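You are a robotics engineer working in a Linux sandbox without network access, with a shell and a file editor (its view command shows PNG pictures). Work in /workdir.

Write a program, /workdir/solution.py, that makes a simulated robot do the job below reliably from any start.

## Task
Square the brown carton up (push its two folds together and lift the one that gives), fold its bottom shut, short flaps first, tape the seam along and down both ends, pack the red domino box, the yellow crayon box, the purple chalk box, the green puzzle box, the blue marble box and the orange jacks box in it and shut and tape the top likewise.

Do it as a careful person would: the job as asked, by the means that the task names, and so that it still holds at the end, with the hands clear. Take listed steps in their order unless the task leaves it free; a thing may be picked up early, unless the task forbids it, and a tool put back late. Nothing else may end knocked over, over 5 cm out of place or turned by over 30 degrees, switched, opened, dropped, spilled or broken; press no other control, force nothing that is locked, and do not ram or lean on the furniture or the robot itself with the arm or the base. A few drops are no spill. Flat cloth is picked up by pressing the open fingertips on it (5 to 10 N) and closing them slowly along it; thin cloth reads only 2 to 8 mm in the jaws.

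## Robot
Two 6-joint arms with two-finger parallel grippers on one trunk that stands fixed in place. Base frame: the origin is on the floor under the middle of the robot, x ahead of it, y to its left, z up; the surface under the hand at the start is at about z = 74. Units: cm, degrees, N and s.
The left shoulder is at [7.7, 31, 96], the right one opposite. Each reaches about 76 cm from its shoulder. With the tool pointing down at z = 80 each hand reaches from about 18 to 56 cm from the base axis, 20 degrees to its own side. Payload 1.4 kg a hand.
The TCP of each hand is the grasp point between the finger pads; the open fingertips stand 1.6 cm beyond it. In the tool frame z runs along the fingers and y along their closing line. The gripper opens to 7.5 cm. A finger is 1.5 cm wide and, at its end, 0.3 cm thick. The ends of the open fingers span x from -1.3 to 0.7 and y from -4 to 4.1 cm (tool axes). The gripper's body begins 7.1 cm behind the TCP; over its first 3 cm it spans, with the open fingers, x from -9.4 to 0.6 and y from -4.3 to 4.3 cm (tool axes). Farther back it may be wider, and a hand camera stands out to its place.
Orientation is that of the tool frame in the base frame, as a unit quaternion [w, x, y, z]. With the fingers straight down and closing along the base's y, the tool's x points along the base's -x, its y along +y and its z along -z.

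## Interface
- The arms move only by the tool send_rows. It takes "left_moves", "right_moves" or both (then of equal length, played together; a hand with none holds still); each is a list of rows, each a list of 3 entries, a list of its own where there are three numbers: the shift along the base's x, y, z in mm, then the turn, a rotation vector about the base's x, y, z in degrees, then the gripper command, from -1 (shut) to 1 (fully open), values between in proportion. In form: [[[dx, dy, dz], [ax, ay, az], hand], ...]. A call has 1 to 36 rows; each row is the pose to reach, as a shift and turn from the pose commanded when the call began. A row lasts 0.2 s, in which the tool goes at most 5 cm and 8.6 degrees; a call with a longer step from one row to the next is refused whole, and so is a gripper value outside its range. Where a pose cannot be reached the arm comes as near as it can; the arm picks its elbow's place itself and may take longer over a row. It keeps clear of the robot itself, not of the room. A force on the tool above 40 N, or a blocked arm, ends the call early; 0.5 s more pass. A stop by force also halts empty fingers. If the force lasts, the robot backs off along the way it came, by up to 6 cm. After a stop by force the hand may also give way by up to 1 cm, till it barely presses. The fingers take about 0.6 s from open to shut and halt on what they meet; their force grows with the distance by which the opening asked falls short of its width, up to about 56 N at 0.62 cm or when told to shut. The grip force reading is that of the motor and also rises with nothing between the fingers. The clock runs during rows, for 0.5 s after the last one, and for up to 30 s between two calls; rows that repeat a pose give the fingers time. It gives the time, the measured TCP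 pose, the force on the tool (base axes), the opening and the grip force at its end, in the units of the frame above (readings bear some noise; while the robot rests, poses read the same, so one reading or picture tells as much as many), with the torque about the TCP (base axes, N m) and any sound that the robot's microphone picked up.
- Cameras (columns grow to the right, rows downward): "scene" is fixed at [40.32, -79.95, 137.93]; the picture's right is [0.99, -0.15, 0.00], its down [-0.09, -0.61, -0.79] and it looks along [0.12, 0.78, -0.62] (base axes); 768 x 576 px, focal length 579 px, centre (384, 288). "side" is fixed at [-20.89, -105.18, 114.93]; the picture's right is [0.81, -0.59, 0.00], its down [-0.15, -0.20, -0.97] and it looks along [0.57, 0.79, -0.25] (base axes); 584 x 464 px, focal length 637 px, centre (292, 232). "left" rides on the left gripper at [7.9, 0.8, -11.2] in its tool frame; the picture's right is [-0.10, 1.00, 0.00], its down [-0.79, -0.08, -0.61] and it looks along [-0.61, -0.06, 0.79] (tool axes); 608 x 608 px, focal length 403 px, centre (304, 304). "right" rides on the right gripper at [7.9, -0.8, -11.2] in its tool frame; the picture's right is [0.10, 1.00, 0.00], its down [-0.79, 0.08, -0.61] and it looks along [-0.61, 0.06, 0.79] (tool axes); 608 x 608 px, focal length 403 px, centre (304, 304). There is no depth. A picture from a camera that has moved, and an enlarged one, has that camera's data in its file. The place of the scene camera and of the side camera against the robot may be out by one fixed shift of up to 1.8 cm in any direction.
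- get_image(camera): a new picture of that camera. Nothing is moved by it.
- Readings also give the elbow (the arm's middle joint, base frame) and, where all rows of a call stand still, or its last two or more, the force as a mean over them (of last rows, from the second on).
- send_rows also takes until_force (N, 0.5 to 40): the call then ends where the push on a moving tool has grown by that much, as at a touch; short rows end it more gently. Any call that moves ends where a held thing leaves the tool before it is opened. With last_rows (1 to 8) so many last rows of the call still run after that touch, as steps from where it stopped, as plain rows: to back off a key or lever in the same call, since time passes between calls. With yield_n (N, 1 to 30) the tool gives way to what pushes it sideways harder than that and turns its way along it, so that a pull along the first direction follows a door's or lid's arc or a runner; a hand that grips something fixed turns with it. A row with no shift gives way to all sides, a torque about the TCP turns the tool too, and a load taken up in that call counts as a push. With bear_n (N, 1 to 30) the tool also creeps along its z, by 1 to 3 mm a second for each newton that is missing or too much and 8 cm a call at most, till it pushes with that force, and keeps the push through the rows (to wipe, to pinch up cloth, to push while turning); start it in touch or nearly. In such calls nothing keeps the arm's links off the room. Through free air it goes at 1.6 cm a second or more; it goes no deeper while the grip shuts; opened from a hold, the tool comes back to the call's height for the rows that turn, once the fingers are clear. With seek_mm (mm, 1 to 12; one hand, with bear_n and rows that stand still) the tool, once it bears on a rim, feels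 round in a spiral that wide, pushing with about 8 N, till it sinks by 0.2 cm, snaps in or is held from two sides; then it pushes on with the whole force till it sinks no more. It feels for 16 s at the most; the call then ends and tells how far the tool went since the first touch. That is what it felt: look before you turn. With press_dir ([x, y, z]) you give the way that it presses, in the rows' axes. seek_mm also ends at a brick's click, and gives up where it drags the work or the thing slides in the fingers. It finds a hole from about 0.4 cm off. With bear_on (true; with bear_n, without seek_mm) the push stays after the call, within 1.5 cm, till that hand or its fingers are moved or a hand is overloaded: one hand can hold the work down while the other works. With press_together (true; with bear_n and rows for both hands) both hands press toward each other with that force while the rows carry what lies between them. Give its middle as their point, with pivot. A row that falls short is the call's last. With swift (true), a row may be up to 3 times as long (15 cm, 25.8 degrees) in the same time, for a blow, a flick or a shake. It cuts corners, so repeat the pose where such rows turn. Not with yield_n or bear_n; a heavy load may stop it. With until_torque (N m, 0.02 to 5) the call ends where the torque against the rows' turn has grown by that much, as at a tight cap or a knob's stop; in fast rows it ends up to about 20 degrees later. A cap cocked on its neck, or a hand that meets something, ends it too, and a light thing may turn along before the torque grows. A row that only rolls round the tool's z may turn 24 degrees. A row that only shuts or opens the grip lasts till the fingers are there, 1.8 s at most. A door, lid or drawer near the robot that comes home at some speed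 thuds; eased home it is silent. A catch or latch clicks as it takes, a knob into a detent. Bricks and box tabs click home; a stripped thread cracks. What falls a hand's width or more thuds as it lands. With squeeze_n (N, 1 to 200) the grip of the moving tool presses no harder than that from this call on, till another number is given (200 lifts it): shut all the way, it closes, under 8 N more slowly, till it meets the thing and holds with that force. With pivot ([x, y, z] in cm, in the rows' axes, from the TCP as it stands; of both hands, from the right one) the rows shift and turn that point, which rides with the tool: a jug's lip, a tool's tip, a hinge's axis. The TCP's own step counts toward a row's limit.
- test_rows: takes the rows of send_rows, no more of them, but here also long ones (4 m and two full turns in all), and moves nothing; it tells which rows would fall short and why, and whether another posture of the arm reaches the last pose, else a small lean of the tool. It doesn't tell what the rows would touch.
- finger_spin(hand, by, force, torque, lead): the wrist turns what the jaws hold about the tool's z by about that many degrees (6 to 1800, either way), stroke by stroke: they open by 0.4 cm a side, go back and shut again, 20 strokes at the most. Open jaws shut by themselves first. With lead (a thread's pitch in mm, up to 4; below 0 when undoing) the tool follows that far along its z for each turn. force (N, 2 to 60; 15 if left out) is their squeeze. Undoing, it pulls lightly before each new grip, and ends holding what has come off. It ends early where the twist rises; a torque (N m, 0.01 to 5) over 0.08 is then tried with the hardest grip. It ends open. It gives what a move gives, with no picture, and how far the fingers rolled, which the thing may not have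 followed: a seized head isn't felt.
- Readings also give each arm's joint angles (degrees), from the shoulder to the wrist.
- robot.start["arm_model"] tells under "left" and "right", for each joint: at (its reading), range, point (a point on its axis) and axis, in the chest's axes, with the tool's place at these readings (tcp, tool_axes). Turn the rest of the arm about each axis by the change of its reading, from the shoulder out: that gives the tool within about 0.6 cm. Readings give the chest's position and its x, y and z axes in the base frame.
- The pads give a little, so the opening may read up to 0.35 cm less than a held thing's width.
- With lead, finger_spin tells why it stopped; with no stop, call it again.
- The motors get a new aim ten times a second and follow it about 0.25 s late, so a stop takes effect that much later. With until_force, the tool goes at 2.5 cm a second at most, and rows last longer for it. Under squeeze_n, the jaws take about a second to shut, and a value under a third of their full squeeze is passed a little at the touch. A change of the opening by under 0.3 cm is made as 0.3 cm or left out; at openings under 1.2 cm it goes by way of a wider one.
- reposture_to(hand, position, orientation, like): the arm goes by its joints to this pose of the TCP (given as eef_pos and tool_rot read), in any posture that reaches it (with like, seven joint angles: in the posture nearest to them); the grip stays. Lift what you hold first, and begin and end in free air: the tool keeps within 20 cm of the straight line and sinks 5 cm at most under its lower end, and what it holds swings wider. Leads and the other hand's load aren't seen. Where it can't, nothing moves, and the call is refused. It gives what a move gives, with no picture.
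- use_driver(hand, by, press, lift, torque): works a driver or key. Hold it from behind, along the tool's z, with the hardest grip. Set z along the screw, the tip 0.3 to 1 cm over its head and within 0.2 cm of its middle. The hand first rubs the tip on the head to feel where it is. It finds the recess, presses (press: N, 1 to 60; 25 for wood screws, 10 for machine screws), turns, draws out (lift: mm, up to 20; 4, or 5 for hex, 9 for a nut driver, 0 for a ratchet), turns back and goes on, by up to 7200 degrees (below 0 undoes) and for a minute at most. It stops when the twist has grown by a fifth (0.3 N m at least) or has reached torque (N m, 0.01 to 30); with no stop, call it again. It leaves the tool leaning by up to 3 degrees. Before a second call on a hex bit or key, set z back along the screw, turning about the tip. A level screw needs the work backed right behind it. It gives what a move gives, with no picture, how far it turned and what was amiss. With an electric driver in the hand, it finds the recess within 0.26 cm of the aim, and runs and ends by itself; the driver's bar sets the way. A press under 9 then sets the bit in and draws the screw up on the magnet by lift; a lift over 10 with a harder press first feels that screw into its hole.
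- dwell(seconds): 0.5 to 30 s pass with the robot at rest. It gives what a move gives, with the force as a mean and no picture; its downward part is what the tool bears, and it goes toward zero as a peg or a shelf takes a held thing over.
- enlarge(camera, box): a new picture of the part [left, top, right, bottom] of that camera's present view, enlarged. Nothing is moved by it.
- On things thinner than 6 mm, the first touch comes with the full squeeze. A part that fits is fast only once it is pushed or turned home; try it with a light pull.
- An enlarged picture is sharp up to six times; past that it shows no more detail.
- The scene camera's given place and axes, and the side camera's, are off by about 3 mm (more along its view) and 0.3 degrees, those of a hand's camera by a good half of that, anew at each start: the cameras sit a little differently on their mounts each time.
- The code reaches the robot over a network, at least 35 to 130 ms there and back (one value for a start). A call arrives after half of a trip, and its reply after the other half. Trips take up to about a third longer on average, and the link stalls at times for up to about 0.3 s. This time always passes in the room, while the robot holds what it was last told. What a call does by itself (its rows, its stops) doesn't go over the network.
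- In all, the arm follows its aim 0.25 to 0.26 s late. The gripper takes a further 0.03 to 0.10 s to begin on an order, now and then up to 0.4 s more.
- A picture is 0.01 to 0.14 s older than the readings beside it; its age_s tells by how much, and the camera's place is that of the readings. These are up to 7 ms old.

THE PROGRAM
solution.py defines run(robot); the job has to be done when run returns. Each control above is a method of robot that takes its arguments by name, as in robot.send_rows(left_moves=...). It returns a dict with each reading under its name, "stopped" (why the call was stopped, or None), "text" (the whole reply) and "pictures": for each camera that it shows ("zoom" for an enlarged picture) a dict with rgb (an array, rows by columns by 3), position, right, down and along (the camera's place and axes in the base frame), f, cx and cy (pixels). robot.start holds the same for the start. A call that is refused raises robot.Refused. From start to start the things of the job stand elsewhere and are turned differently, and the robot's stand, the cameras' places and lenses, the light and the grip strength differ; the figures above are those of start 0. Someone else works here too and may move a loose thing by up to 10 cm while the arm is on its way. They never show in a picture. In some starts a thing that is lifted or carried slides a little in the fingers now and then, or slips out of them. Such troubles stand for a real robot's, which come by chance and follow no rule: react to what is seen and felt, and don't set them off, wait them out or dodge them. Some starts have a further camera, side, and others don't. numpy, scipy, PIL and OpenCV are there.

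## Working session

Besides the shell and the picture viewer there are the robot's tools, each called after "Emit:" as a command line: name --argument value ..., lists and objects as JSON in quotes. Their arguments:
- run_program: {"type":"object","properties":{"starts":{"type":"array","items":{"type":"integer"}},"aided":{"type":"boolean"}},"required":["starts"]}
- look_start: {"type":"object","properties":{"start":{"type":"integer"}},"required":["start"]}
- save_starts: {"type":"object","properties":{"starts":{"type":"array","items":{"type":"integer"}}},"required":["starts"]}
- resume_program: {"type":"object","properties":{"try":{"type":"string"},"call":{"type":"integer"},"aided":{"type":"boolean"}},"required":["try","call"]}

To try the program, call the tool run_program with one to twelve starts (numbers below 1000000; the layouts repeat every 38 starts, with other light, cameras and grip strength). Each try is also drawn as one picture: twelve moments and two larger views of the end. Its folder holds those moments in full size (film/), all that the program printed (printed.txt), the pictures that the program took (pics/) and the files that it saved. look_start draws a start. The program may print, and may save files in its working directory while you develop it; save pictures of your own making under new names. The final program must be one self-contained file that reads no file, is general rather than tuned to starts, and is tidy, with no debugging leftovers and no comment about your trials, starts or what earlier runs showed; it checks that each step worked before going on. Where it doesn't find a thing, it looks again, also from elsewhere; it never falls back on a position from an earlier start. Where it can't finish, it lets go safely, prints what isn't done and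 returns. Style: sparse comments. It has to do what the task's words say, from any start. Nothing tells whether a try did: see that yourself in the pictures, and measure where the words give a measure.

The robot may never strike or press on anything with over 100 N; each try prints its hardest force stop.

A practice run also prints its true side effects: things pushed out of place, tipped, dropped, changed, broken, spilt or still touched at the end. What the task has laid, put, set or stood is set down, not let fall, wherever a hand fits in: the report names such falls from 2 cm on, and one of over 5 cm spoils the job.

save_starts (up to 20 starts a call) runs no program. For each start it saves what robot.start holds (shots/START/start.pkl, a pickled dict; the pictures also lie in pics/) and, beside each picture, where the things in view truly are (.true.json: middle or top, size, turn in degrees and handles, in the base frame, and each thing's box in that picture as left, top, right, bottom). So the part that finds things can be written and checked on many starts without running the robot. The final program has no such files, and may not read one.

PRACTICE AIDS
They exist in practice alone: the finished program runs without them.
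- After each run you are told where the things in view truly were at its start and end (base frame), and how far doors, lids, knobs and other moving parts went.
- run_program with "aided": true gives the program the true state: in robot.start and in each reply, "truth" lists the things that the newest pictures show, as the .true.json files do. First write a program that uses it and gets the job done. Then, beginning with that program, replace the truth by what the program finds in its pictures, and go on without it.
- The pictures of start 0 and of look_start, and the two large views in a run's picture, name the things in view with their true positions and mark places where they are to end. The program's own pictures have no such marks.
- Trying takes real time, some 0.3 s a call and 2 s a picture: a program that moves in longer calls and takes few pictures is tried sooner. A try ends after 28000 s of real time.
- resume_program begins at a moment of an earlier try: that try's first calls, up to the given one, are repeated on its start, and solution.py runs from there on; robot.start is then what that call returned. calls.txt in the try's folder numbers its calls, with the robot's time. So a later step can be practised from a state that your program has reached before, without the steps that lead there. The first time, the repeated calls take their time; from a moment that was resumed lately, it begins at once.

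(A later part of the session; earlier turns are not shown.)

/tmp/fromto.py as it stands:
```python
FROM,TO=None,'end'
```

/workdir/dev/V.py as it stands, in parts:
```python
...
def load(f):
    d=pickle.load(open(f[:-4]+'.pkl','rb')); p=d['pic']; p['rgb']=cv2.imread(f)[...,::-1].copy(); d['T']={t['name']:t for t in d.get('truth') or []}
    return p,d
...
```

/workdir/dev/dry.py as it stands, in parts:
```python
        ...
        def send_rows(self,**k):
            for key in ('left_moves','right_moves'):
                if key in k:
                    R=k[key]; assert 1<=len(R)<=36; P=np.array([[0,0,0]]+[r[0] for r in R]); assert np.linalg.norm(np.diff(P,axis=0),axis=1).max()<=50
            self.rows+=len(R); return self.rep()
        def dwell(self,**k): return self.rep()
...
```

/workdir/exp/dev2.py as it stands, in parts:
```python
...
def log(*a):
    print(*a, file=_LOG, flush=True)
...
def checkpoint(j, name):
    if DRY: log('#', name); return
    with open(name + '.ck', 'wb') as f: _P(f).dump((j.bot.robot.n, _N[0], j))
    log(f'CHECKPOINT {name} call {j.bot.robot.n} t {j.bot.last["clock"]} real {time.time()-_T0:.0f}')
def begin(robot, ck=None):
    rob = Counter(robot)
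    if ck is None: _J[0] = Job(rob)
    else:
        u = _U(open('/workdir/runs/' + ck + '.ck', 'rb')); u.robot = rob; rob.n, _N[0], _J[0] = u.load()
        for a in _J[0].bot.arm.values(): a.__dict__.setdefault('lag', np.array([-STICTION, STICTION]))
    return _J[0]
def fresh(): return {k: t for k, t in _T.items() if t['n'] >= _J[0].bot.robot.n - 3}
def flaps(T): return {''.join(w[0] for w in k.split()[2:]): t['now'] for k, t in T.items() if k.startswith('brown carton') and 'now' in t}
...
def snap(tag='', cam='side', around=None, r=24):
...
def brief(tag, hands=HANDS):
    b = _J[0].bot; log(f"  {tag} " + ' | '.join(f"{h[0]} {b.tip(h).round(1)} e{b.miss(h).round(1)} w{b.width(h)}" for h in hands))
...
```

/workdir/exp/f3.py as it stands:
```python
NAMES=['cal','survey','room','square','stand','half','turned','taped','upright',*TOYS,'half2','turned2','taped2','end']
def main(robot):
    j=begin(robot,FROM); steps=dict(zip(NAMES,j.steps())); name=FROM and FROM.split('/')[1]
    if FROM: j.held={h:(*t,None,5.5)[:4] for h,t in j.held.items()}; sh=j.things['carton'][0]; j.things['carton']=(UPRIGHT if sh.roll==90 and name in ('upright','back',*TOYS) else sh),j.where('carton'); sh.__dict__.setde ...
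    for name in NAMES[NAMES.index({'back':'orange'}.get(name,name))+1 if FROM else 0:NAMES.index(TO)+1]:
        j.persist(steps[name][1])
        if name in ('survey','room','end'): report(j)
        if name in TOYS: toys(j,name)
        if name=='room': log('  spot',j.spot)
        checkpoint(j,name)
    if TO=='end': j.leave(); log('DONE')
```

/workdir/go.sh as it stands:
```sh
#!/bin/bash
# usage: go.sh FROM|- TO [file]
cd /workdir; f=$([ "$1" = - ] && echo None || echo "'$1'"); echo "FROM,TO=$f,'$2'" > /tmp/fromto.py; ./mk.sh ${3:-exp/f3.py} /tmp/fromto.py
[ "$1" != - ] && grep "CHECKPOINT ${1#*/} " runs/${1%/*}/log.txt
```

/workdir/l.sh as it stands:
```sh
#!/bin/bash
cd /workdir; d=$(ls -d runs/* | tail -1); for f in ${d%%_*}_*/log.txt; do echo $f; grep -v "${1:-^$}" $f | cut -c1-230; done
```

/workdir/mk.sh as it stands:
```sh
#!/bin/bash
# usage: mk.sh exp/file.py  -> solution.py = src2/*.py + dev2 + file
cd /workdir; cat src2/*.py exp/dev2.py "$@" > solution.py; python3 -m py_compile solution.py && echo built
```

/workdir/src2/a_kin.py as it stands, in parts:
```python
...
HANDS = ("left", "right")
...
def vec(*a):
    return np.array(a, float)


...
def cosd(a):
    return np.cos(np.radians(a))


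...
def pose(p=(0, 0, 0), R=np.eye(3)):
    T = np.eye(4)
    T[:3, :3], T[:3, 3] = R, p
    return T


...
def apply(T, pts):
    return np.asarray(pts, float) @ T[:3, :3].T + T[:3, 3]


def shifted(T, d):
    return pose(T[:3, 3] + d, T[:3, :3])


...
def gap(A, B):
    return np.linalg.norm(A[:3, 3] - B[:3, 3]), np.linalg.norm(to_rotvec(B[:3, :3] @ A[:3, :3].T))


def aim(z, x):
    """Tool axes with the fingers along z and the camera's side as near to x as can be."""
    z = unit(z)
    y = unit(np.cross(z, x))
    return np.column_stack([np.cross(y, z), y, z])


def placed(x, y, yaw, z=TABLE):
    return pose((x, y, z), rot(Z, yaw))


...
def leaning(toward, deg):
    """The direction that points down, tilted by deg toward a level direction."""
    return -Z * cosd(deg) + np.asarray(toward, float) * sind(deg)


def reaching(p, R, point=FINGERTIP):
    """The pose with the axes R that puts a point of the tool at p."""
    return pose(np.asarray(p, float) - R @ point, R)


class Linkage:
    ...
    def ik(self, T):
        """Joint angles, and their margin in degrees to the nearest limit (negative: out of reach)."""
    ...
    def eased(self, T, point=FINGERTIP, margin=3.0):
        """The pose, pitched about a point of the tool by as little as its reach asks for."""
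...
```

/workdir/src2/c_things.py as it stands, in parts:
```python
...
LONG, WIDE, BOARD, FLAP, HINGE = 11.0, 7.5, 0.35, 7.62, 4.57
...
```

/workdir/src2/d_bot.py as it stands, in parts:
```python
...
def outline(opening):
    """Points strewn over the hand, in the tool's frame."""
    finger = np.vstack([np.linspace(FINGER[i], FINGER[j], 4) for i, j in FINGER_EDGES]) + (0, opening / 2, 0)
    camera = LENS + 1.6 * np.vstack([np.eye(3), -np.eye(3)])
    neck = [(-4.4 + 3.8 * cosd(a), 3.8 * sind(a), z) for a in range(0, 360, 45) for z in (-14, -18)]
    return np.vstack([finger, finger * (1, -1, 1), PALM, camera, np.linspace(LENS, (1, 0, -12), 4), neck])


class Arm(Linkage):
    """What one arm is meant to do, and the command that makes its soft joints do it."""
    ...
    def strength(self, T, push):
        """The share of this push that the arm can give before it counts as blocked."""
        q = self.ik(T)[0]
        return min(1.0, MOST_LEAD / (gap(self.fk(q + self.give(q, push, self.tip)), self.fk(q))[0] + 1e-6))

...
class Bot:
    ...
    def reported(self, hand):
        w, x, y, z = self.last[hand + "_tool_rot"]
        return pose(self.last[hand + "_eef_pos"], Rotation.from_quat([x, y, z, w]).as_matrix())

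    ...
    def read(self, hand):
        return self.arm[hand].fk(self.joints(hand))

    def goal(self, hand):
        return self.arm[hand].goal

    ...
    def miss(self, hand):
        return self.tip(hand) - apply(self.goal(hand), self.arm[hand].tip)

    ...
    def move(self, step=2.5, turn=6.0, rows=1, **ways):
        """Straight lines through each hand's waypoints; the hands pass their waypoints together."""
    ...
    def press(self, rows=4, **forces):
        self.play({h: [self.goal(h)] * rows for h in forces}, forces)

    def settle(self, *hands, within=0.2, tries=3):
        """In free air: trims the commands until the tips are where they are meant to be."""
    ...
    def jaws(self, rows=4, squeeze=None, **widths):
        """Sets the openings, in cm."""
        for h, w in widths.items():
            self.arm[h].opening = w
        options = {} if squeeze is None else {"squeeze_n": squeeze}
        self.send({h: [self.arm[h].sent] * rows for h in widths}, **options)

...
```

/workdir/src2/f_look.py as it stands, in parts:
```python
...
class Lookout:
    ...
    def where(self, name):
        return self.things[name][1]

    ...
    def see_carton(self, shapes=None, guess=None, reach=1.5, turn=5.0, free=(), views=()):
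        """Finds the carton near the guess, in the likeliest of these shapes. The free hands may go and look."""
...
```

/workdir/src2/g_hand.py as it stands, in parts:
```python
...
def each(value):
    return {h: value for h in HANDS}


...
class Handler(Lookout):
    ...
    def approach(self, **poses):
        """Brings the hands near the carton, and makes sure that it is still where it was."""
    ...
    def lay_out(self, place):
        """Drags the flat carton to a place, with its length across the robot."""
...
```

```bash
cd /workdir; cat > /tmp/t1.py <<'E'
import glob
exec(''.join(open(f).read() for f in sorted(glob.glob('src2/*.py'))))
for bx in (47,49):
  C=placed(bx,-24,-90); C=C@pose((-WIDE*cosd(2),0,0)); u,v=C[:3,0],C[:3,1]
  for h,x,s,leans in (('left',-11,1,(36,42,46,50,55)),('right',26,-1,(28,35,42,0,-20,-40,-55))):
    a=Arm(h)
    for l in leans:
        T=reaching(apply(C,(x,0,0)),aim(leaning(u,l),-v)); T=a.eased(T)
        q,m=a.ik(T)
        print(bx,h,l,T[:3,3].round(1),q.round(0),round(m,1),'force',round(60*a.strength(T,60*s*u-3*Z),1), 'low',(apply(T,outline(0.0))[outline(0.0)[:,2]<-3][:,2].min()-74).round(1))
E
python3 /tmp/t1.py
```

```text
47 left 36 [47.  -4.6 75.3] [29. 67. 61. 33. 59. 34.] 23.6 force 20.4 low 3.2
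47 left 42 [47.  -4.4 75.2] [27. 66. 67. 25. 53. 35.] 29.9 force 22.0 low 2.6
47 left 46 [47.  -4.4 75.1] [26. 66. 70. 20. 50. 35.] 33.7 force 23.3 low 2.2
47 left 50 [47.  -4.3 75. ] [25. 66. 72. 14. 46. 36.] 37.1 force 24.7 low 1.8
47 left 55 [47.  -4.2 74.9] [24. 67. 75.  8. 42. 38.] 39.7 force 26.7 low 1.3
47 right 28 [ 47.  -41.8  75.4] [ -5.  56.  80.  42. 118.  -6.] 46.4 force 20.6 low 3.9
47 right 35 [ 47.  -41.6  75.3] [ -3.  57.  80.  41. 125.  -3.] 47.2 force 21.3 low 3.3
47 right 42 [ 47.  -41.4  75.2] [ -0.  59.  79.  41. 132.  -1.] 46.0 force 22.2 low 2.6
47 right 0 [ 47.  -42.5  75.6] [-15.  57.  71.  51.  90. -15.] 35.9 force 19.5 low 5.8
47 right -20 [ 47.  -43.1  75.5] [-22.  67.  56.  66.  72. -24.] 18.2 force 20.9 low 4.6
47 right -40 [ 46.9 -43.5  75.3] [-28.  80.  36.  82.  55. -35.] 3.2 force 24.0 low 3.1
47 right -55 [ 46.8 -43.7  75.1] [-31.  82.  36.  84.  45. -46.] 3.2 force 26.4 low 2.3
49 left 36 [49.  -4.6 75.3] [28. 73. 50. 39. 59. 33.] 12.6 force 20.0 low 3.2
49 left 42 [49.  -4.4 75.2] [26. 71. 56. 31. 53. 33.] 18.7 force 21.5 low 2.6
49 left 46 [49.  -4.4 75.1] [25. 71. 60. 26. 49. 34.] 22.4 force 22.6 low 2.2
49 left 50 [49.  -4.3 75. ] [24. 70. 63. 20. 46. 35.] 25.7 force 23.9 low 1.8
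49 left 55 [49.  -4.2 74.9] [23. 71. 66. 13. 41. 37.] 29.6 force 25.7 low 1.3
49 right 28 [ 49.  -41.8  75.4] [ -5.  60.  71.  46. 118.  -5.] 35.8 force 19.8 low 3.9
49 right 35 [ 49.  -41.6  75.3] [ -2.  61.  71.  45. 125.  -3.] 36.0 force 20.4 low 3.3
49 right 42 [ 49.  -41.4  75.2] [ -0.  64.  71.  45. 132.  -0.] 35.1 force 21.3 low 2.6
49 right 0 [ 49.  -42.5  75.6] [-15.  62.  62.  56.  90. -15.] 24.4 force 19.0 low 5.8
49 right -20 [ 49.  -43.1  75.5] [-22.  73.  42.  72.  71. -23.] 7.3 force 20.3 low 4.6
49 right -40 [ 48.8 -43.4  75.3] [-27.  78.  38.  76.  55. -34.] 4.6 force 22.8 low 3.4
49 right -55 [ 48.7 -43.6  75.1] [-30.  80.  38.  78.  45. -45.] 4.3 force 24.9 low 2.6
```

```bash
cd /workdir; grep -A14 "CHECKPOINT room" runs/083_start4/log.txt | cut -c1-200; grep raise_fold runs/083_start4/trace.txt | head -14 | cut -c1-220; grep -n "STIFF\|STICTION\|TCP_FROM\|^UPPER\|Q_LOW" src2/a_kin.py | head; python3 - <<'E'
import json
t=json.load(open('/workdir/shots/4/pics/'+[f for f in __import__('os').listdir('/workdir/shots/4/pics') if 'scene' in f and 'true' in f][0]))
t=t if isinstance(t,list) else t.get('things',t)
for x in t:
    if 'carton' in x['name']: print({k:v for k,v in x.items() if k!='box'})
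E
```

```text
CHECKPOINT room call 138 t 230.0 real 170
  !! STOP lay_out:1422>approach:1397 row 8 (row 8: the arm would meet the other arm; short by 3.2 cm and 2.0 degrees)
  !! FAIL approach:1397>travel:838 row 8 (row 8: the arm would meet the other arm; short by 3.2 cm and 2.0 degrees)
  see persist:2221>recover:2213 (48.1,-29.8,-68)->(48.1,-29.9,-68) r0 w2 n222 sh0.99 sc0.90 v1 | [45.7, -23.6, 74.2] yaw -68.0 tilt 0 wall 2.0 
  see square:1760>lay_out:1425 (43.0,-24.0,-90)->(44.0,-25.2,-84) r0 w2 n282 sh1.00 sc0.89 v1 | [43.6, -18.3, 74.2] yaw -84.0 tilt 0 wall 2.0 
  see square:1760>lay_out:1425 (43.0,-24.0,-90)->(43.5,-24.3,-89) r0 w2 n279 sh0.98 sc0.89 v1 | [43.8, -17.4, 74.2] yaw -89.0 tilt 0 wall 2.0 
  !! FAIL square:1763>raise_fold:1805 the fold does not rise
  see persist:2221>recover:2213 (43.5,-24.3,-89)->(43.2,-23.0,-90) r0 w2 n278 sh0.97 sc0.90 v1 | [43.7, -16.1, 74.2] yaw -91.0 tilt 0 wall 2.0 
  !! FAIL square:1763>raise_fold:1805 the fold does not rise
  see persist:2221>recover:2213 (43.2,-22.9,-91)->(43.0,-21.0,-91) r0 w2 n278 sh0.96 sc0.90 v1 | [43.6, -14.1, 74.2] yaw -91.0 tilt 0 wall 2.0 
  see square:1760>lay_out:1425 (43.0,-24.0,-90)->(43.8,-24.2,-92) r0 w2 n277 sh0.98 sc0.89 v1 | [44.5, -17.3, 74.2] yaw -92.0 tilt 0 wall 2.0 
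  !! FAIL square:1763>raise_fold:1805 the fold does not rise
ABORT Failure('the fold does not rise') [('main', 2423), ('persist', 2222), ('square', 1763), ('raise_fold', 1805), ('expect', 38)]
  TRUE abort [44.4, -14.7, 79.1] yaw -92.0 tilt 26 wall 2.0 
191 raise_fold:1781>jaws:785 l [34.2 37.5 99.9] e[-0.1  0.3 -0.1] r1 w0.0 r [ 34.3 -30.  100.8] e[-0.1 -0.1  0.3] r1 w0.0
199 square:1763>raise_fold:1783 l [43.2 -4.3 75.1] e[ 0.1 -0.  -0.1] r0 w0.0 r [ 43.9 -45.3  75.3] e[-0.1 -0.   0.1] r0 w0.0
200 square:1763>raise_fold:1786 l [42.6 -4.  73.6] e[-0.5  0.3 -0.4] r1 w0.0 p[-0. -0. -3.] r [ 43.6 -45.3  74.1] e[-0.4  0.   0.1] r0 w0.0 p[-0. -0. -3.]
201 square:1763>raise_fold:1788 l [42.6 -4.  73.6] e[-0.5  0.3 -0.4] r1 w0.0 p[-0. -0. -3.] r [ 43.5 -45.3  74.3] e[-0.5  0.1 -0.1] r0 w0.0
202 raise_fold:1789>settle:760 l [42.6 -4.  73.6] e[-0.5  0.3 -0.4] r1 w0.0 p[-0. -0. -3.] r [ 43.5 -45.3  74.4] e[-0.4 -0.  -0. ] r1 w0.0
203 raise_fold:1789>settle:760 l [42.6 -4.1 73.6] e[-0.5  0.3 -0.4] r1 w0.0 p[-0. -0. -3.] r [ 43.8 -45.4  74.6] e[-0.2 -0.   0.1] r0 w0.0
204 raise_fold:1789>settle:760 l [42.6 -4.1 73.6] e[-0.5  0.3 -0.4] r1 w0.0 p[-0. -0. -3.] r [ 44.2 -45.5  74.6] e[ 0.2 -0.1  0.2] r0 w0.0
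205 square:1763>raise_fold:1790 l [43.1 -5.  73.6] e[-0.   0.8  0. ] r2 w0.0 p[ 0. -4. -3.] r [ 44.2 -42.1  74.3] e[ 0.3  0.7 -0.1] r1 w0.0 p[-0.  4. -0.]
206 square:1763>raise_fold:1792 l [43.1 -5.1 73.7] e[-0.   0.7  0.1] r2 w0.0 p[ 0. -9. -3.] r [ 44.2 -41.9  74.2] e[ 0.2  0.9 -0.2] r2 w0.0 p[-0.  9. -0.]
207 square:1763>raise_fold:1795 l [43.2 -5.1 73.8] e[0.1 0.  0.2] r0 w0.0 p[ 0. -9. -3.] r [ 44.1 -41.7  76.4] e[ 0.2  0.2 -0.6] r2 w0.0 p[-0.  9. -0.]
208 square:1763>raise_fold:1797 l [43.3 -5.4 74. ] e[ 0.2 -0.3  0.4] r1 w0.0 p[  0. -19.  -3.] r [ 44.3 -41.3  76.7] e[ 0.3  0.6 -0.2] r2 w0.0 p[-0. 19. -0.]
209 square:1763>raise_fold:1804 l [43.3 -5.4 74. ] e[ 0.2 -0.3  0.4] r1 w0.0 p[  0. -19.  -3.] r [ 44.2 -41.2  78.1] e[ 0.3  0.6 -0.2] r2 w0.0 p[-0. 19. -0.]
210 square:1763>raise_fold:1804 l [43.2 -5.3 73.9] e[ 0.1 -0.1  0.3] r1 w0.0 p[  0. -14.  -3.] r [ 44.5 -41.   80.2] e[ 0.6  0.1 -0.1] r2 w0.0 p[-0. 14. -0.]
211 square:1763>raise_fold:1804 l [43.2 -5.1 73.8] e[0.1 0.1 0.2] r1 w0.0 p[ 0. -8. -3.] r [ 44.5 -40.2  84.2] e[ 0.6 -1.5  0.8] r2 w0.0 p[-0.  8. -0.]
19:Q_LOW = np.array([-148.0, -88, 2, -88, 2, -118])
21:UPPER, FORE, FORE_BEND, WRIST = 26.4, 25.224, 13.76, 7.4
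22:TCP_FROM_WRIST = np.array([4.4, 0, 16.63])
23:STIFFNESS = np.array([80.0, 80, 80, 10, 10, 10])  # N m/rad
24:STICTION = np.array([0.3, 1.2, 0.7, 0.9, 1.1, 1.0])  # degrees
160:        return shoulder, elbow, pitch, wrist, pose(wrist + R @ TCP_FROM_WRIST, R)
168:        w = T[:3, 3] - T[:3, :3] @ TCP_FROM_WRIST - self.base
179:        return q, min((q - Q_LOW).min(), (Q_HIGH - q).min(), 6 * (UPPER + FORE - 0.4 - d))
192:        return np.degrees(torque / STIFFNESS)
197:        across = np.cross(Z, apply(T, -TCP_FROM_WRIST) - self.base)
{'name': 'brown carton', 'centre': [45.7, -23.6, 74.2], 'size': [22.0, 9.1, 0.4], 'yaw': -68.0, 'tilt': 0, 'foot_top_z': [74.0, 74.3]}
{'name': 'brown carton inside', 'top': [42.0, -25.0, 81.8], 'size': [20.8, 13.8], 'yaw': -68.0}
{'name': 'brown carton left bottom flap', 'centre': [37.0, -23.3, 74.8], 'handles': [[35.1, -26.6, 74.9]], 'moves': 'turns', 'axis': [0.37, -0.93, 0.03], 'pivot': [40.5, -21.8, 74.8], 'now': 0.0, 'shut_open': [90.0, 0.0]}
{'name': 'brown carton front bottom flap', 'centre': [37.9, -26.7, 74.2], 'handles': [[33.8, -24.5, 74.2]], 'moves': 'turns', 'axis': [-0.37, 0.93, 0.0], 'pivot': [41.5, -25.3, 74.2], 'now': 0.0, 'shut_open': [90.0, 0.0]}
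{'name': 'brown carton left wall', 'centre': [44.4, -20.3, 74.8], 'moves': 'turns', 'axis': [-0.93, -0.37, 0.0], 'pivot': [47.2, -27.3, 74.9], 'now': 2.0, 'shut_open': [90.0, 0.0]}
{'name': 'brown carton back bottom flap', 'centre': [43.5, -40.6, 75.1], 'handles': [[42.0, -45.0, 75.1]], 'moves': 'turns', 'axis': [0.37, -0.93, 0.0], 'pivot': [47.0, -39.2, 75.1], 'now': 0.0, 'shut_open': [90.0, 0.0]}
{'name': 'brown carton back wall', 'centre': [51.3, -37.5, 75.1], 'moves': 'turns', 'axis': [-0.93, -0.37, 0.0], 'pivot': [55.3, -47.7, 74.9], 'now': 178.0, 'shut_open': [90.0, 0.0]}
{'name': 'brown carton left top flap', 'centre': [51.8, -17.3, 74.8], 'handles': [[54.6, -16.2, 74.8]], 'moves': 'turns', 'axis': [-0.37, 0.93, -0.03], 'pivot': [48.3, -18.8, 74.8], 'now': 0.0, 'shut_open': [90.0, 0.0]}
{'name': 'brown carton front top flap', 'centre': [53.5, -20.5, 74.2], 'handles': [[56.3, -19.4, 74.2]], 'moves': 'turns', 'axis': [0.37, -0.93, 0.0], 'pivot': [50.0, -21.9, 74.2], 'now': 0.0, 'shut_open': [90.0, 0.0]}
```

```bash
cd /workdir; cat > exp/x1.py <<'E'
def contact(j, LL=48, RL=28):
    bot,(shape,T)=j.bot,j.things['carton']; C=T@pose((-WIDE*cosd(shape.wall),0,0)); u,v=C[:3,0],C[:3,1]
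    def finger(x,z,lean): return reaching(apply(C,(x,0,z)),aim(leaning(u,lean),-v))
    bot.jaws(left=0,right=0,rows=2)
    j.approach(left=finger(-12.5,6,LL),right=finger(28.5,6,RL))
    bot.move(left=finger(-12.5,1.2,LL),right=finger(28.5,1.2,RL),step=1.5); bot.settle(*HANDS)
    bot.move(left=finger(-12.5,0,LL),right=finger(28.5,0,RL),push=each(-3*Z),rows=3)
    floor,low=bot.miss('right')[2],bot.miss('left')[2]
    bot.move(right=finger(28.5,floor+.3,RL),push={'right':0*Z},rows=2); bot.settle('right',within=.15)
    bot.move(left=finger(-11,low,LL),right=finger(26,floor+.3,RL),rows=4,push={'left':4*u-3*Z,'right':-4*u})
    bot.press(left=9*u-3*Z,right=-9*u)
    stay,slack=bot.miss('left')@u,bot.miss('right')@u
    bot.move(left=finger(stay-11,low,LL),right=finger(26+slack,floor+2.8,RL),step=.7)
    return u,v,finger,stay,slack,low,floor
def F(j): return [j.bot.last[h+'_contact_force'] for h in HANDS]
def main(robot):
    j=begin(robot,FROM); bot=j.bot; j.berth=vec(47,-24)
    j.see_carton(); j.lay_out(j.berth); checkpoint(j,'laid')
    u,v,finger,stay,slack,low,floor=contact(j)
    checkpoint(j,'touch')
    for f in (15,20):
        bot.press(left=f*u-3*Z,right=-f*u,rows=6); brief(f'f{f}'); log(F(j)); snap('f')
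    for n in (24,27,30):
        r=[[[0,0,0],[0,0,0],-1.0]]*10
        try:
            bot.last=bot.robot.send_rows(left_moves=r,right_moves=r,bear_n=n,press_together=True)
            log(bot.last['text'][:700])
        except Exception as e: log(repr(e))
        brief(f'n{n}'); log(F(j)); snap('n')
E
./go.sh 083_start4/room end exp/x1.py
```

```text
built
CHECKPOINT room call 138 t 230.0 real 170
```

Emit:
resume_program --try "083_start4" --call 138 --aided true

```text
start 4: the program ran to its end; ended at 343 s after 72 calls; force stops 0; side effects: post carton is still touched; picture: runs/084_start4/film.png
truly, at the start (base frame, cm): brown carton middle [45.7, -23.6, 74.2], turned -68.0 degrees; red domino box middle [50.9, -1.4, 75.7], turned 10.0 degrees; brown carton inside top [42.0, -25.0, 81.8], turned -68.0 degrees; yellow crayon box middle [57.6, 18.8, 75.1], turned -171.0 degrees; purple chalk box middle [33.6, -0.4, 75.3], turned 127.0 degrees; green puzzle box middle [45.2, 10.8, 75.8], turned 75.0 degrees; blue marble box middle [34.8, 20.5, 75.8], turned 56.0 degrees; orange jacks box middle [66.2, 1.5, 75.5], turned 79.0 degrees; brown carton left bottom flap middle [37.0, -23.3, 74.8], turned to 0.0 degrees (shut 90.0, open 0.0); brown carton front bottom flap middle [37.9, -26.7, 74.2], turned to 0.0 degrees (shut 90.0, open 0.0); brown carton left wall middle [44.4, -20.3, 74.8], turned to 2.0 degrees (shut 90.0, open 0.0); pink gift tray middle [45.0, 57.8, 76.5], turned -90.0 degrees; brown carton back bottom flap middle [43.5, -40.6, 75.1], turned to 0.0 degrees (shut 90.0, open 0.0); brown carton back wall middle [51.3, -37.5, 75.1], turned to 178.0 degrees (shut 90.0, open 0.0); brown carton left top flap middle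 [51.8, -17.3, 74.8], turned to 0.0 degrees (shut 90.0, open 0.0); brown carton front top flap middle [53.5, -20.5, 74.2], turned to 0.0 degrees (shut 90.0, open 0.0)
truly, at the end (base frame, cm): brown carton middle [50.8, -17.4, 74.2], turned -107.0 degrees; red domino box middle [61.1, 10.8, 75.7], turned 20.0 degrees; brown carton inside top [47.0, -16.3, 81.8], turned -107.0 degrees; yellow crayon box middle [57.6, 18.8, 75.1], turned -171.0 degrees; purple chalk box middle [31.2, 7.8, 75.3], turned -159.0 degrees; green puzzle box middle [44.7, 9.9, 75.8], turned 77.0 degrees; blue marble box middle [34.8, 20.5, 75.8], turned 56.0 degrees; orange jacks box middle [48.7, 18.7, 75.5], turned 99.0 degrees; brown carton left wall middle [51.9, -13.9, 75.9], turned to 10.2 degrees (shut 90.0, open 0.0); brown carton left top flap middle [59.5, -16.3, 75.9], turned to -0.0 degrees (shut 90.0, open 0.0); brown carton right wall middle [45.4, -35.0, 75.5], turned to 10.2 degrees (shut 90.0, open 0.0); brown carton back wall middle [46.5, -31.5, 77.2], turned to 169.8 degrees (shut 90.0, open 0.0); brown carton right top flap middle [53.0, -37.4, 75.5], turned to -0.0 degrees (shut 90.0, open 0.0); brown carton back top flap middle [54.5, -34.0, 77.2], turned to -0.0 degrees (shut 90.0, open 0.0); brown carton front top flap middle [58.8, -19.9, 74.2], turned to 0.0 degrees (shut 90.0, open 0.0); brown carton right bottom flap middle [37.8, -32.7, 75.5], turned to -0.0 degrees (shut 90.0, open 0.0)
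truly, parts that move: brown carton left bottom flap turns from 90 (shut) to 0 (open) degrees: 0 at the start, 0 to 0.4 on the way, 0.4 at the end; brown carton front bottom flap turns from 90 (shut) to 0 (open) degrees: 0 at the start, 0 to 0 on the way, 0 at the end; brown carton left wall turns from 90 (shut) to 0 (open) degrees: 2 at the start, 2 to 41.9 on the way, 10.2 at the end; brown carton back bottom flap turns from 90 (shut) to 0 (open) degrees: 0 at the start, 0 to 0 on the way, 0 at the end; brown carton back wall turns from 90 (shut) to 0 (open) degrees: 178 at the start, 138.1 to 178 on the way, 169.8 at the end; brown carton left top flap turns from 90 (shut) to 0 (open) degrees: 0 at the start, 0 to 0 on the way, -0 at the end; brown carton front top flap turns from 90 (shut) to 0 (open) degrees: 0 at the start, 0 to 0 on the way, 0 at the end; brown carton right bottom flap turns from 90 (shut) to 0 (open) degrees: -0 at the start, -0 to -0 on the way, -0 at the end
```

```bash
cd /workdir; ./l.sh
```

```text
runs/084_start4/log.txt
  see run:2375>main:2437 (48.1,-29.9,-68)->(46.9,-29.6,-69) r0 w2 n165 sh0.42 sc0.22 v3 | [45.7, -23.6, 74.2] yaw -68.0 tilt 0 wall 2.0 
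  see main:2437>lay_out:1425 (47.0,-24.0,-90)->(48.1,-26.2,-82) r0 w2 n281 sh0.99 sc0.90 v1 | [47.5, -19.4, 74.2] yaw -83.0 tilt 0 wall 2.0 
  see main:2437>lay_out:1425 (47.0,-24.0,-90)->(47.3,-24.5,-90) r0 w2 n276 sh0.98 sc0.89 v1 | [47.7, -17.7, 74.2] yaw -90.0 tilt 0 wall 2.0 
CHECKPOINT laid call 181 t 305.9 real 204
CHECKPOINT touch call 199 t 330.4 real 222
  f15 l [47.9 -6.  73.9] e[ 0.6 -0.4  0.3] w0.0 | r [ 47.5 -42.3  76.5] e[ 0.1  0.2 -0.4] w0.0
[[4.2, 11.0, 2.1], [-1.7, -14.5, -2.6]]
  TRUE f [47.7, -16.5, 74.9] yaw -90.0 tilt 4 wall 2.0 
  f20 l [47.9 -6.2 74. ] e[ 0.6 -0.6  0.4] w0.0 | r [ 47.5 -41.9  76.9] e[ 0.1  0.6 -0.1] w0.0
[[4.2, 15.3, 0.8], [1.5, -17.5, -0.6]]
  TRUE f [47.7, -16.5, 74.2] yaw -91.0 tilt 0 wall 12.7 
clock: 337.2
left_eef_pos: [49.24, -6.94, 76.94]
left_tool_rot: [0.052, 0.009, 0.896, -0.441]
left_contact_force: [-7.9, 25.6, 4.6]
left_mean force: [-6.04, 23.73, 3.42]
left_wrist_torque: [0.14, -0.09, -0.1]
left_gripper_width: 0.0
left_grasp_force: 28.2
left_joint angles: [27.1, 66.1, 0.0, 69.4, 8.8, 48.3, 40.0]
left_elbow: [29.29, 18.11, 106.72]
right_eef_pos: [47.98, -41.04, 80.43]
right_tool_rot: [0.008, -0.018, 0.963, -0.27]
right_contact_force: [1.2, -22.7, 4.5]
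right_mean force: [0.85, -21.03, 2.05]
right_wrist_torque: [0.11, -0.03, -0.07]
right_gripper_width: 0.0
right_grasp_force: 40.2
right_joint angles: [-2.8, 51.4, 0.0, 76.8, 48.5, 121.2, -5.9]
right_elbow: [28.6, -31.09, 112.51
  n24 l [48.9 -6.7 73.9] e[ 1.7 -1.1  0.4] w0.0 | r [ 47.5 -41.5  78.8] e[0.1 1.  1.8] w0.0
[[-7.9, 25.6, 4.6], [1.2, -22.7, 4.5]]
  TRUE n [47.9, -16.8, 74.2] yaw -91.0 tilt 0 wall 20.5 
clock: 340.0
left_eef_pos: [51.8, -7.83, 77.14]
left_tool_rot: [0.083, 0.01, 0.896, -0.436]
left_contact_force: [-6.1, 29.8, 4.8]
left_mean force: [-7.12, 28.43, 5.41]
left_wrist_torque: [0.18, -0.14, -0.15]
left_gripper_width: 0.0
left_grasp_force: 28.3
left_joint angles: [27.2, 69.4, 0.0, 61.8, 10.2, 50.8, 40.2]
left_elbow: [29.79, 17.81, 105.3]
right_eef_pos: [47.49, -40.4, 82.27]
right_tool_rot: [0.006, -0.007, 0.955, -0.295]
right_contact_force: [-2.6, -24.6, 8.0]
right_mean force: [-0.39, -23.84, 6.5]
right_wrist_torque: [0.17, -0.19, -0.32]
right_gripper_width: 0.0
right_grasp_force: 40.2
right_joint angles: [-1.2, 49.6, 0.0, 76.6, 51.8, 124.3, -2.6]
right_elbow: [28.09, -30.5, 113.12
  n27 l [51.6 -7.6 74. ] e[ 4.3 -1.9  0.4] w0.0 | r [ 47.  -40.9  80.6] e[-0.4  1.6  3.7] w0.0
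[[-6.1, 29.8, 4.8], [-2.6, -24.6, 8.0]]
  TRUE n [48.5, -17.2, 74.2] yaw -94.0 tilt 0 wall 28.7 
clock: 343.1
left_eef_pos: [57.2, -8.49, 77.45]
left_tool_rot: [0.157, -0.002, 0.887, -0.434]
left_contact_force: [8.2, -0.9, -0.5]
left_mean force: [-5.33, 28.88, 5.43]
left_wrist_torque: [0.08, 0.02, 0.03]
left_gripper_width: 0.0
left_grasp_force: 28.3
left_joint angles: [26.3, 76.3, 0.0, 48.1, 9.7, 55.6, 41.6]
left_elbow: [30.81, 17.69, 102.3]
right_eef_pos: [44.94, -38.79, 85.51]
right_tool_rot: [-0.043, -0.03, 0.943, -0.33]
right_contact_force: [1.8, -2.1, 1.4]
right_mean force: [-3.13, -24.59, 12.1]
right_wrist_torque: [0.0, -0.03, -0.1]
right_gripper_width: 0.0
right_grasp_force: 40.8
right_joint angles: [2.2, 47.3, 0.0, 76.1, 62.7, 128.4, 0.7]
right_elbow: [27.41, -29.18, 113.89]
lef
  n30 l [57.3 -8.2 74. ] e[10.  -2.5  0.4] w0.0 | r [ 44.3 -39.5  84. ] e[-3.1  3.   7. ] w0.0
[[8.2, -0.9, -0.5], [1.8, -2.1, 1.4]]
  TRUE n [50.8, -17.4, 74.2] yaw -107.0 tilt 0 wall 21.7 
```

```bash
cd /workdir; python3 - <<'E'
s=open('exp/x1.py').read()
s=s[:s.index('def main')]+'''def main(robot):
    j=begin(robot,FROM); bot=j.bot; u=j.where('carton')[:3,0]
    bot.press(left=12*u-3*Z,right=-12*u,rows=6); brief('f12'); log(F(j))
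    for n in (14,16,18,20):
        r=[[[0,0,0],[0,0,0],-1.0]]*8
        bot.last=bot.robot.send_rows(left_moves=r,right_moves=r,bear_n=n,press_together=True)
        log([l for l in bot.last['text'].splitlines() if ':' not in l or not l.startswith(('left','right','chest','clock'))], bot.last['clock'])
        brief(f'n{n}'); log(F(j)); snap('n')
        if flaps(fresh()).get('lw',2)>5: break
    bot.last=bot.robot.dwell(seconds=1); brief('dwell'); log(F(j))
    bot.press(left=12*u-3*Z,right=-12*u,rows=4); brief('f12'); log(F(j))
    bot.press(left=0*Z,right=0*Z,rows=6); brief('f0'); log(F(j))
    bot.move(left=shifted(bot.goal('left'),-6*u+8*Z),right=shifted(bot.goal('right'),6*u+8*Z)); brief('free'); log(F(j))
'''
open('exp/x1.py','w').write(s)
E
./go.sh 084_start4/touch end exp/x1.py
```

```text
built
CHECKPOINT touch call 199 t 330.4 real 222
```

Emit:
resume_program --try "084_start4" --call 199 --aided true

```text
start 4: the program ran to its end; ended at 344 s after 10 calls; force stops 0; side effects: none; picture: runs/085_start4/film.png
truly, at the start (base frame, cm): brown carton middle [45.7, -23.6, 74.2], turned -68.0 degrees; red domino box middle [50.9, -1.4, 75.7], turned 10.0 degrees; brown carton inside top [42.0, -25.0, 81.8], turned -68.0 degrees; yellow crayon box middle [57.6, 18.8, 75.1], turned -171.0 degrees; purple chalk box middle [33.6, -0.4, 75.3], turned 127.0 degrees; green puzzle box middle [45.2, 10.8, 75.8], turned 75.0 degrees; blue marble box middle [34.8, 20.5, 75.8], turned 56.0 degrees; orange jacks box middle [66.2, 1.5, 75.5], turned 79.0 degrees; brown carton left bottom flap middle [37.0, -23.3, 74.8], turned to 0.0 degrees (shut 90.0, open 0.0); brown carton front bottom flap middle [37.9, -26.7, 74.2], turned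 to 0.0 degrees (shut 90.0, open 0.0); brown carton left wall middle [44.4, -20.3, 74.8], turned to 2.0 degrees (shut 90.0, open 0.0); pink gift tray middle [45.0, 57.8, 76.5], turned -90.0 degrees; brown carton back bottom flap middle [43.5, -40.6, 75.1], turned to 0.0 degrees (shut 90.0, open 0.0); brown carton back wall middle [51.3, -37.5, 75.1], turned to 178.0 degrees (shut 90.0, open 0.0); brown carton left top flap middle [51.8, -17.3, 74.8], turned to 0.0 degrees (shut 90.0, open 0.0); brown carton front top flap middle [53.5, -20.5, 74.2], turned to 0.0 degrees (shut 90.0, open 0.0)
truly, at the end (base frame, cm): brown carton middle [47.9, -16.6, 74.2], turned -91.0 degrees; red domino box middle [61.1, 10.8, 75.7], turned 20.0 degrees; brown carton inside top [43.9, -16.6, 81.9], turned -91.0 degrees; yellow crayon box middle [57.6, 18.8, 75.1], turned -171.0 degrees; purple chalk box middle [31.2, 7.8, 75.3], turned -159.0 degrees; green puzzle box middle [44.7, 9.9, 75.8], turned 77.0 degrees; blue marble box middle [34.8, 20.5, 75.8], turned 56.0 degrees; orange jacks box middle [48.7, 18.7, 75.5], turned 99.0 degrees; brown carton left wall middle [47.9, -13.1, 74.8], turned to 2.0 degrees (shut 90.0, open 0.0); brown carton right wall middle [47.5, -35.2, 74.4], turned to 2.0 degrees (shut 90.0, open 0.0); brown carton left top flap middle [55.9, -13.3, 74.8], turned to 0.0 degrees (shut 90.0, open 0.0); brown carton left bottom flap middle [39.9, -13.0, 74.8], turned to 0.4 degrees (shut 90.0, open 0.0); brown carton right top flap middle [55.5, -35.3, 74.4], turned to -0.1 degrees (shut 90.0, open 0.0); brown carton right bottom flap middle [39.5, -35.0, 74.4], turned to -0.1 degrees (shut 90.0, open 0.0); brown carton back wall middle [47.6, -31.6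, 75.1], turned to 178.0 degrees (shut 90.0, open 0.0); brown carton back top flap middle [56.0, -31.8, 75.1], turned to 0.1 degrees (shut 90.0, open 0.0)
truly, parts that move: brown carton left bottom flap turns from 90 (shut) to 0 (open) degrees: 0 at the start, 0 to 0.4 on the way, 0.4 at the end; brown carton front bottom flap turns from 90 (shut) to 0 (open) degrees: 0 at the start, 0 to 0 on the way, 0 at the end; brown carton left wall turns from 90 (shut) to 0 (open) degrees: 2 at the start, 2 to 14.4 on the way, 2 at the end; brown carton back bottom flap turns from 90 (shut) to 0 (open) degrees: 0 at the start, 0 to 0 on the way, 0 at the end; brown carton back wall turns from 90 (shut) to 0 (open) degrees: 178 at the start, 165.6 to 178 on the way, 178 at the end; brown carton left top flap turns from 90 (shut) to 0 (open) degrees: 0 at the start, 0 to 0 on the way, 0 at the end; brown carton front top flap turns from 90 (shut) to 0 (open) degrees: 0 at the start, 0 to 0 on the way, 0 at the end; brown carton right bottom flap turns from 90 (shut) to 0 (open) degrees: -0 at the start, -0.1 to -0 on the way, -0.1 at the end
```

```bash
cd /workdir; ./l.sh
```

```text
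runs/085_start4/log.txt
  f12 l [47.7 -6.  73.8] e[ 0.5 -0.3  0.3] w0.0 | r [ 47.5 -42.4  76.6] e[ 0.1  0.1 -0.4] w0.0
[[5.4, 8.7, 1.4], [1.1, -12.1, -2.2]]
[] 334.4
  n14 l [47.8 -5.9 73.8] e[ 0.6 -0.3  0.3] w0.0 | r [ 47.5 -42.2  76.8] e[ 0.1  0.3 -0.1] w0.0
[[-7.1, 17.0, 3.5], [0.2, -14.5, -2.2]]
  TRUE n [47.8, -16.4, 75.0] yaw -91.0 tilt 4 wall 2.0 
[] 336.9
  n16 l [48.5 -6.1 73.8] e[ 1.2 -0.5  0.2] w0.0 | r [ 47.5 -42.   77.3] e[0.1 0.5 0.4] w0.0
[[-7.9, 19.0, 3.9], [1.5, -16.3, -0.4]]
  TRUE n [47.9, -16.5, 74.2] yaw -91.0 tilt 0 wall 14.1 
  dwell l [48.5 -6.1 73.8] e[ 1.2 -0.5  0.2] w0.0 | r [ 47.5 -41.9  77.4] e[0.1 0.5 0.4] w0.0
[[-7.5, 19.0, 5.4], [0.2, -15.9, -0.3]]
  f12 l [48.5 -6.1 73.8] e[ 1.2 -0.5  0.2] w0.0 | r [ 47.4 -41.9  77.4] e[0.1 0.5 0.5] w0.0
[[-7.3, 19.1, 3.7], [-0.6, -16.2, 0.1]]
  f0 l [48.5 -5.8 73.7] e[ 1.3 -0.1  0.2] w0.0 | r [ 47.4 -42.6  77.8] e[-0.  -0.1  0.8] w0.0
[[-4.3, 7.5, 1.1], [0.0, -4.6, -1.8]]
  free l [47.3 -1.5 80.7] e[ 0.1 -1.8 -0.8] w0.0 | r [ 47.2 -46.6  84.6] e[-0.2  1.9 -0.4] w0.0
[[5.2, -2.2, -2.4], [-1.1, 0.4, -2.2]]
```

```bash
cd /workdir; python3 - <<'E'
s=open('exp/x1.py').read()
s=s[:s.index('def main')]+'''def main(robot):
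    j=begin(robot,FROM); bot=j.bot; u=j.where('carton')[:3,0]
    def tour(tag):
        for d in ((-8,5,6),(6,-8,4),(-7,-6,3)):
            for h in HANDS:
                s=bot.arm[h].side
                bot.move(**{h:pose(vec(42,-18+22*s,88)+vec(*d)*(1,s,1),aim(leaning(X,20),-X))})
            brief(tag)
    bot.press(left=0*Z,right=0*Z,rows=6)
    bot.move(left=shifted(bot.goal('left'),-6*u+8*Z),right=shifted(bot.goal('right'),6*u+8*Z)); brief('free')
    tour('before')
    for h in HANDS:
        a=bot.arm[h]; T=shifted(a.sent,3*Z); x,y,z,w=Rotation.from_matrix(T[:3,:3]).as_quat()
        bot.last=bot.robot.reposture_to(hand=h,position=T[:3,3].tolist(),orientation=[w,x,y,z])
        log(h,'asked',T[:3,3],'got',bot.last[h+'_eef_pos'],gap(T,bot.reported(h)),[l for l in bot.last['text'].splitlines() if not l.startswith(('left','right','chest'))])
        a.sent=T; a.goal=shifted(a.goal,3*Z)
    tour('after')
'''
open('exp/x1.py','w').write(s)
E
./go.sh 084_start4/touch end exp/x1.py
```

```text
built
CHECKPOINT touch call 199 t 330.4 real 222
```

Emit:
resume_program --try "084_start4" --call 199 --aided false

```text
start 4: the program ran to its end; ended at 365 s after 16 calls; force stops 0; side effects: none; picture: runs/086_start4/film.png
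truly, at the start (base frame, cm): brown carton middle [45.7, -23.6, 74.2], turned -68.0 degrees; red domino box middle [50.9, -1.4, 75.7], turned 10.0 degrees; brown carton inside top [42.0, -25.0, 81.8], turned -68.0 degrees; yellow crayon box middle [57.6, 18.8, 75.1], turned -171.0 degrees; purple chalk box middle [33.6, -0.4, 75.3], turned 127.0 degrees; green puzzle box middle [45.2, 10.8, 75.8], turned 75.0 degrees; blue marble box middle [34.8, 20.5, 75.8], turned 56.0 degrees; orange jacks box middle [66.2, 1.5, 75.5], turned 79.0 degrees; brown carton left bottom flap middle [37.0, -23.3, 74.8], turned to 0.0 degrees (shut 90.0, open 0.0); brown carton front bottom flap middle [37.9, -26.7, 74.2], turned to 0.0 degrees (shut 90.0, open 0.0); brown carton left wall middle [44.4, -20.3, 74.8], turned to 2.0 degrees (shut 90.0, open 0.0); pink gift tray middle [45.0, 57.8, 76.5], turned -90.0 degrees; brown carton back bottom flap middle [43.5, -40.6, 75.1], turned to 0.0 degrees (shut 90.0, open 0.0); brown carton back wall middle [51.3, -37.5, 75.1], turned to 178.0 degrees (shut 90.0, open 0.0); brown carton left top flap middle [51.8, -17.3, 74.8], turned to 0.0 degrees (shut 90.0, open 0.0); brown carton front top flap middle [53.5, -20.5, 74.2], turned to 0.0 degrees (shut 90.0, open 0.0)
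truly, at the end (base frame, cm): brown carton middle [47.7, -16.6, 74.2], turned -91.0 degrees; red domino box middle [61.1, 10.8, 75.7], turned 20.0 degrees; brown carton inside top [43.8, -16.5, 81.9], turned -91.0 degrees; yellow crayon box middle [57.6, 18.8, 75.1], turned -171.0 degrees; purple chalk box middle [31.2, 7.8, 75.3], turned -159.0 degrees; green puzzle box middle [44.7, 9.9, 75.8], turned 77.0 degrees; blue marble box middle [34.8, 20.5, 75.8], turned 56.0 degrees; orange jacks box middle [48.7, 18.7, 75.5], turned 99.0 degrees; brown carton back bottom flap middle [39.2, -31.5, 75.1], turned to 0.2 degrees (shut 90.0, open 0.0); brown carton right bottom flap middle [39.6, -35.0, 74.5], turned to 0.2 degrees (shut 90.0, open 0.0); brown carton left bottom flap middle [39.8, -13.0, 74.8], turned to 0.4 degrees (shut 90.0, open 0.0); brown carton back wall middle [47.6, -31.6, 75.1], turned to 178.0 degrees (shut 90.0, open 0.0); brown carton right wall middle [47.5, -35.1, 74.4], turned to 2.0 degrees (shut 90.0, open 0.0); brown carton front bottom flap middle [39.3, -16.5, 74.2], turned to -0.0 degrees (shut 90.0, open 0.0); brown carton left wall middle [47.8, -13.1, 74.8], turned to 2.0 degrees (shut 90.0, open 0.0); brown carton right top flap middle [55.5, -35.2, 74.5], turned to 0.3 degrees (shut 90.0, open 0.0)
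truly, parts that move: brown carton left bottom flap turns from 90 (shut) to 0 (open) degrees: 0 at the start, 0 to 0.4 on the way, 0.4 at the end; brown carton front bottom flap turns from 90 (shut) to 0 (open) degrees: 0 at the start, 0 to 0 on the way, -0 at the end; brown carton left wall turns from 90 (shut) to 0 (open) degrees: 2 at the start, 2 to 2 on the way, 2 at the end; brown carton back bottom flap turns from 90 (shut) to 0 (open) degrees: 0 at the start, 0 to 0.2 on the way, 0.2 at the end; brown carton back wall turns from 90 (shut) to 0 (open) degrees: 178 at the start, 178 to 178 on the way, 178 at the end; brown carton left top flap turns from 90 (shut) to 0 (open) degrees: 0 at the start, 0 to 0 on the way, 0 at the end; brown carton front top flap turns from 90 (shut) to 0 (open) degrees: 0 at the start, 0 to 0 on the way, 0 at the end; brown carton right wall turns from 90 (shut) to 0 (open) degrees: 2 at the start, 2 to 2 on the way, 2 at the end
```

```bash
cd /workdir; ./l.sh
```

```text
runs/086_start4/log.txt
  free l [47.   0.4 80.8] e[-0.2  0.1 -0.7] w0.0 | r [ 47.4 -48.6  84.5] e[-0.  -0.1 -0.5] w0.0
  before l [34.9  9.  92.7] e[0.3 0.  0.3] w0.0 | r [ 34.9 -45.1  92.6] e[ 0.3 -0.1  0.1] w0.0
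  before l [49.3 -4.1 90.5] e[ 0.8 -0.1 -0. ] w0.0 | r [ 48.8 -32.1  90.5] e[ 0.2 -0.1 -0. ] w0.0
  before l [35.7 -1.8 89. ] e[ 0.1  0.2 -0.5] w0.0 | r [ 35.7 -33.9  89.5] e[0.2 0.1 0.1] w0.0
left asked [35.55 -4.43 95.63] got [35.77, -4.66, 94.11] (np.float64(1.5520689057775197), np.float64(0.9735855294393826)) ['clock: 350.1']
right asked [ 35.52 -34.62  94.26] got [35.82, -34.56, 93.46] (np.float64(0.8554465083870156), np.float64(0.3250472370082817)) ['clock: 351.0']
  after l [34.4  8.8 92.3] e[-0.1 -0.2 -0.2] w0.0 | r [ 34.6 -45.   92.4] e[ 0.1 -0.  -0.1] w0.0
  after l [49.4 -4.2 90.6] e[ 0.8 -0.2  0.1] w0.0 | r [ 48.7 -32.1  90.6] e[ 0.2 -0.1  0.1] w0.0
  after l [35.7 -1.9 89. ] e[ 0.1  0.1 -0.5] w0.0 | r [ 35.6 -33.9  89.5] e[0.  0.1 0. ] w0.0
```

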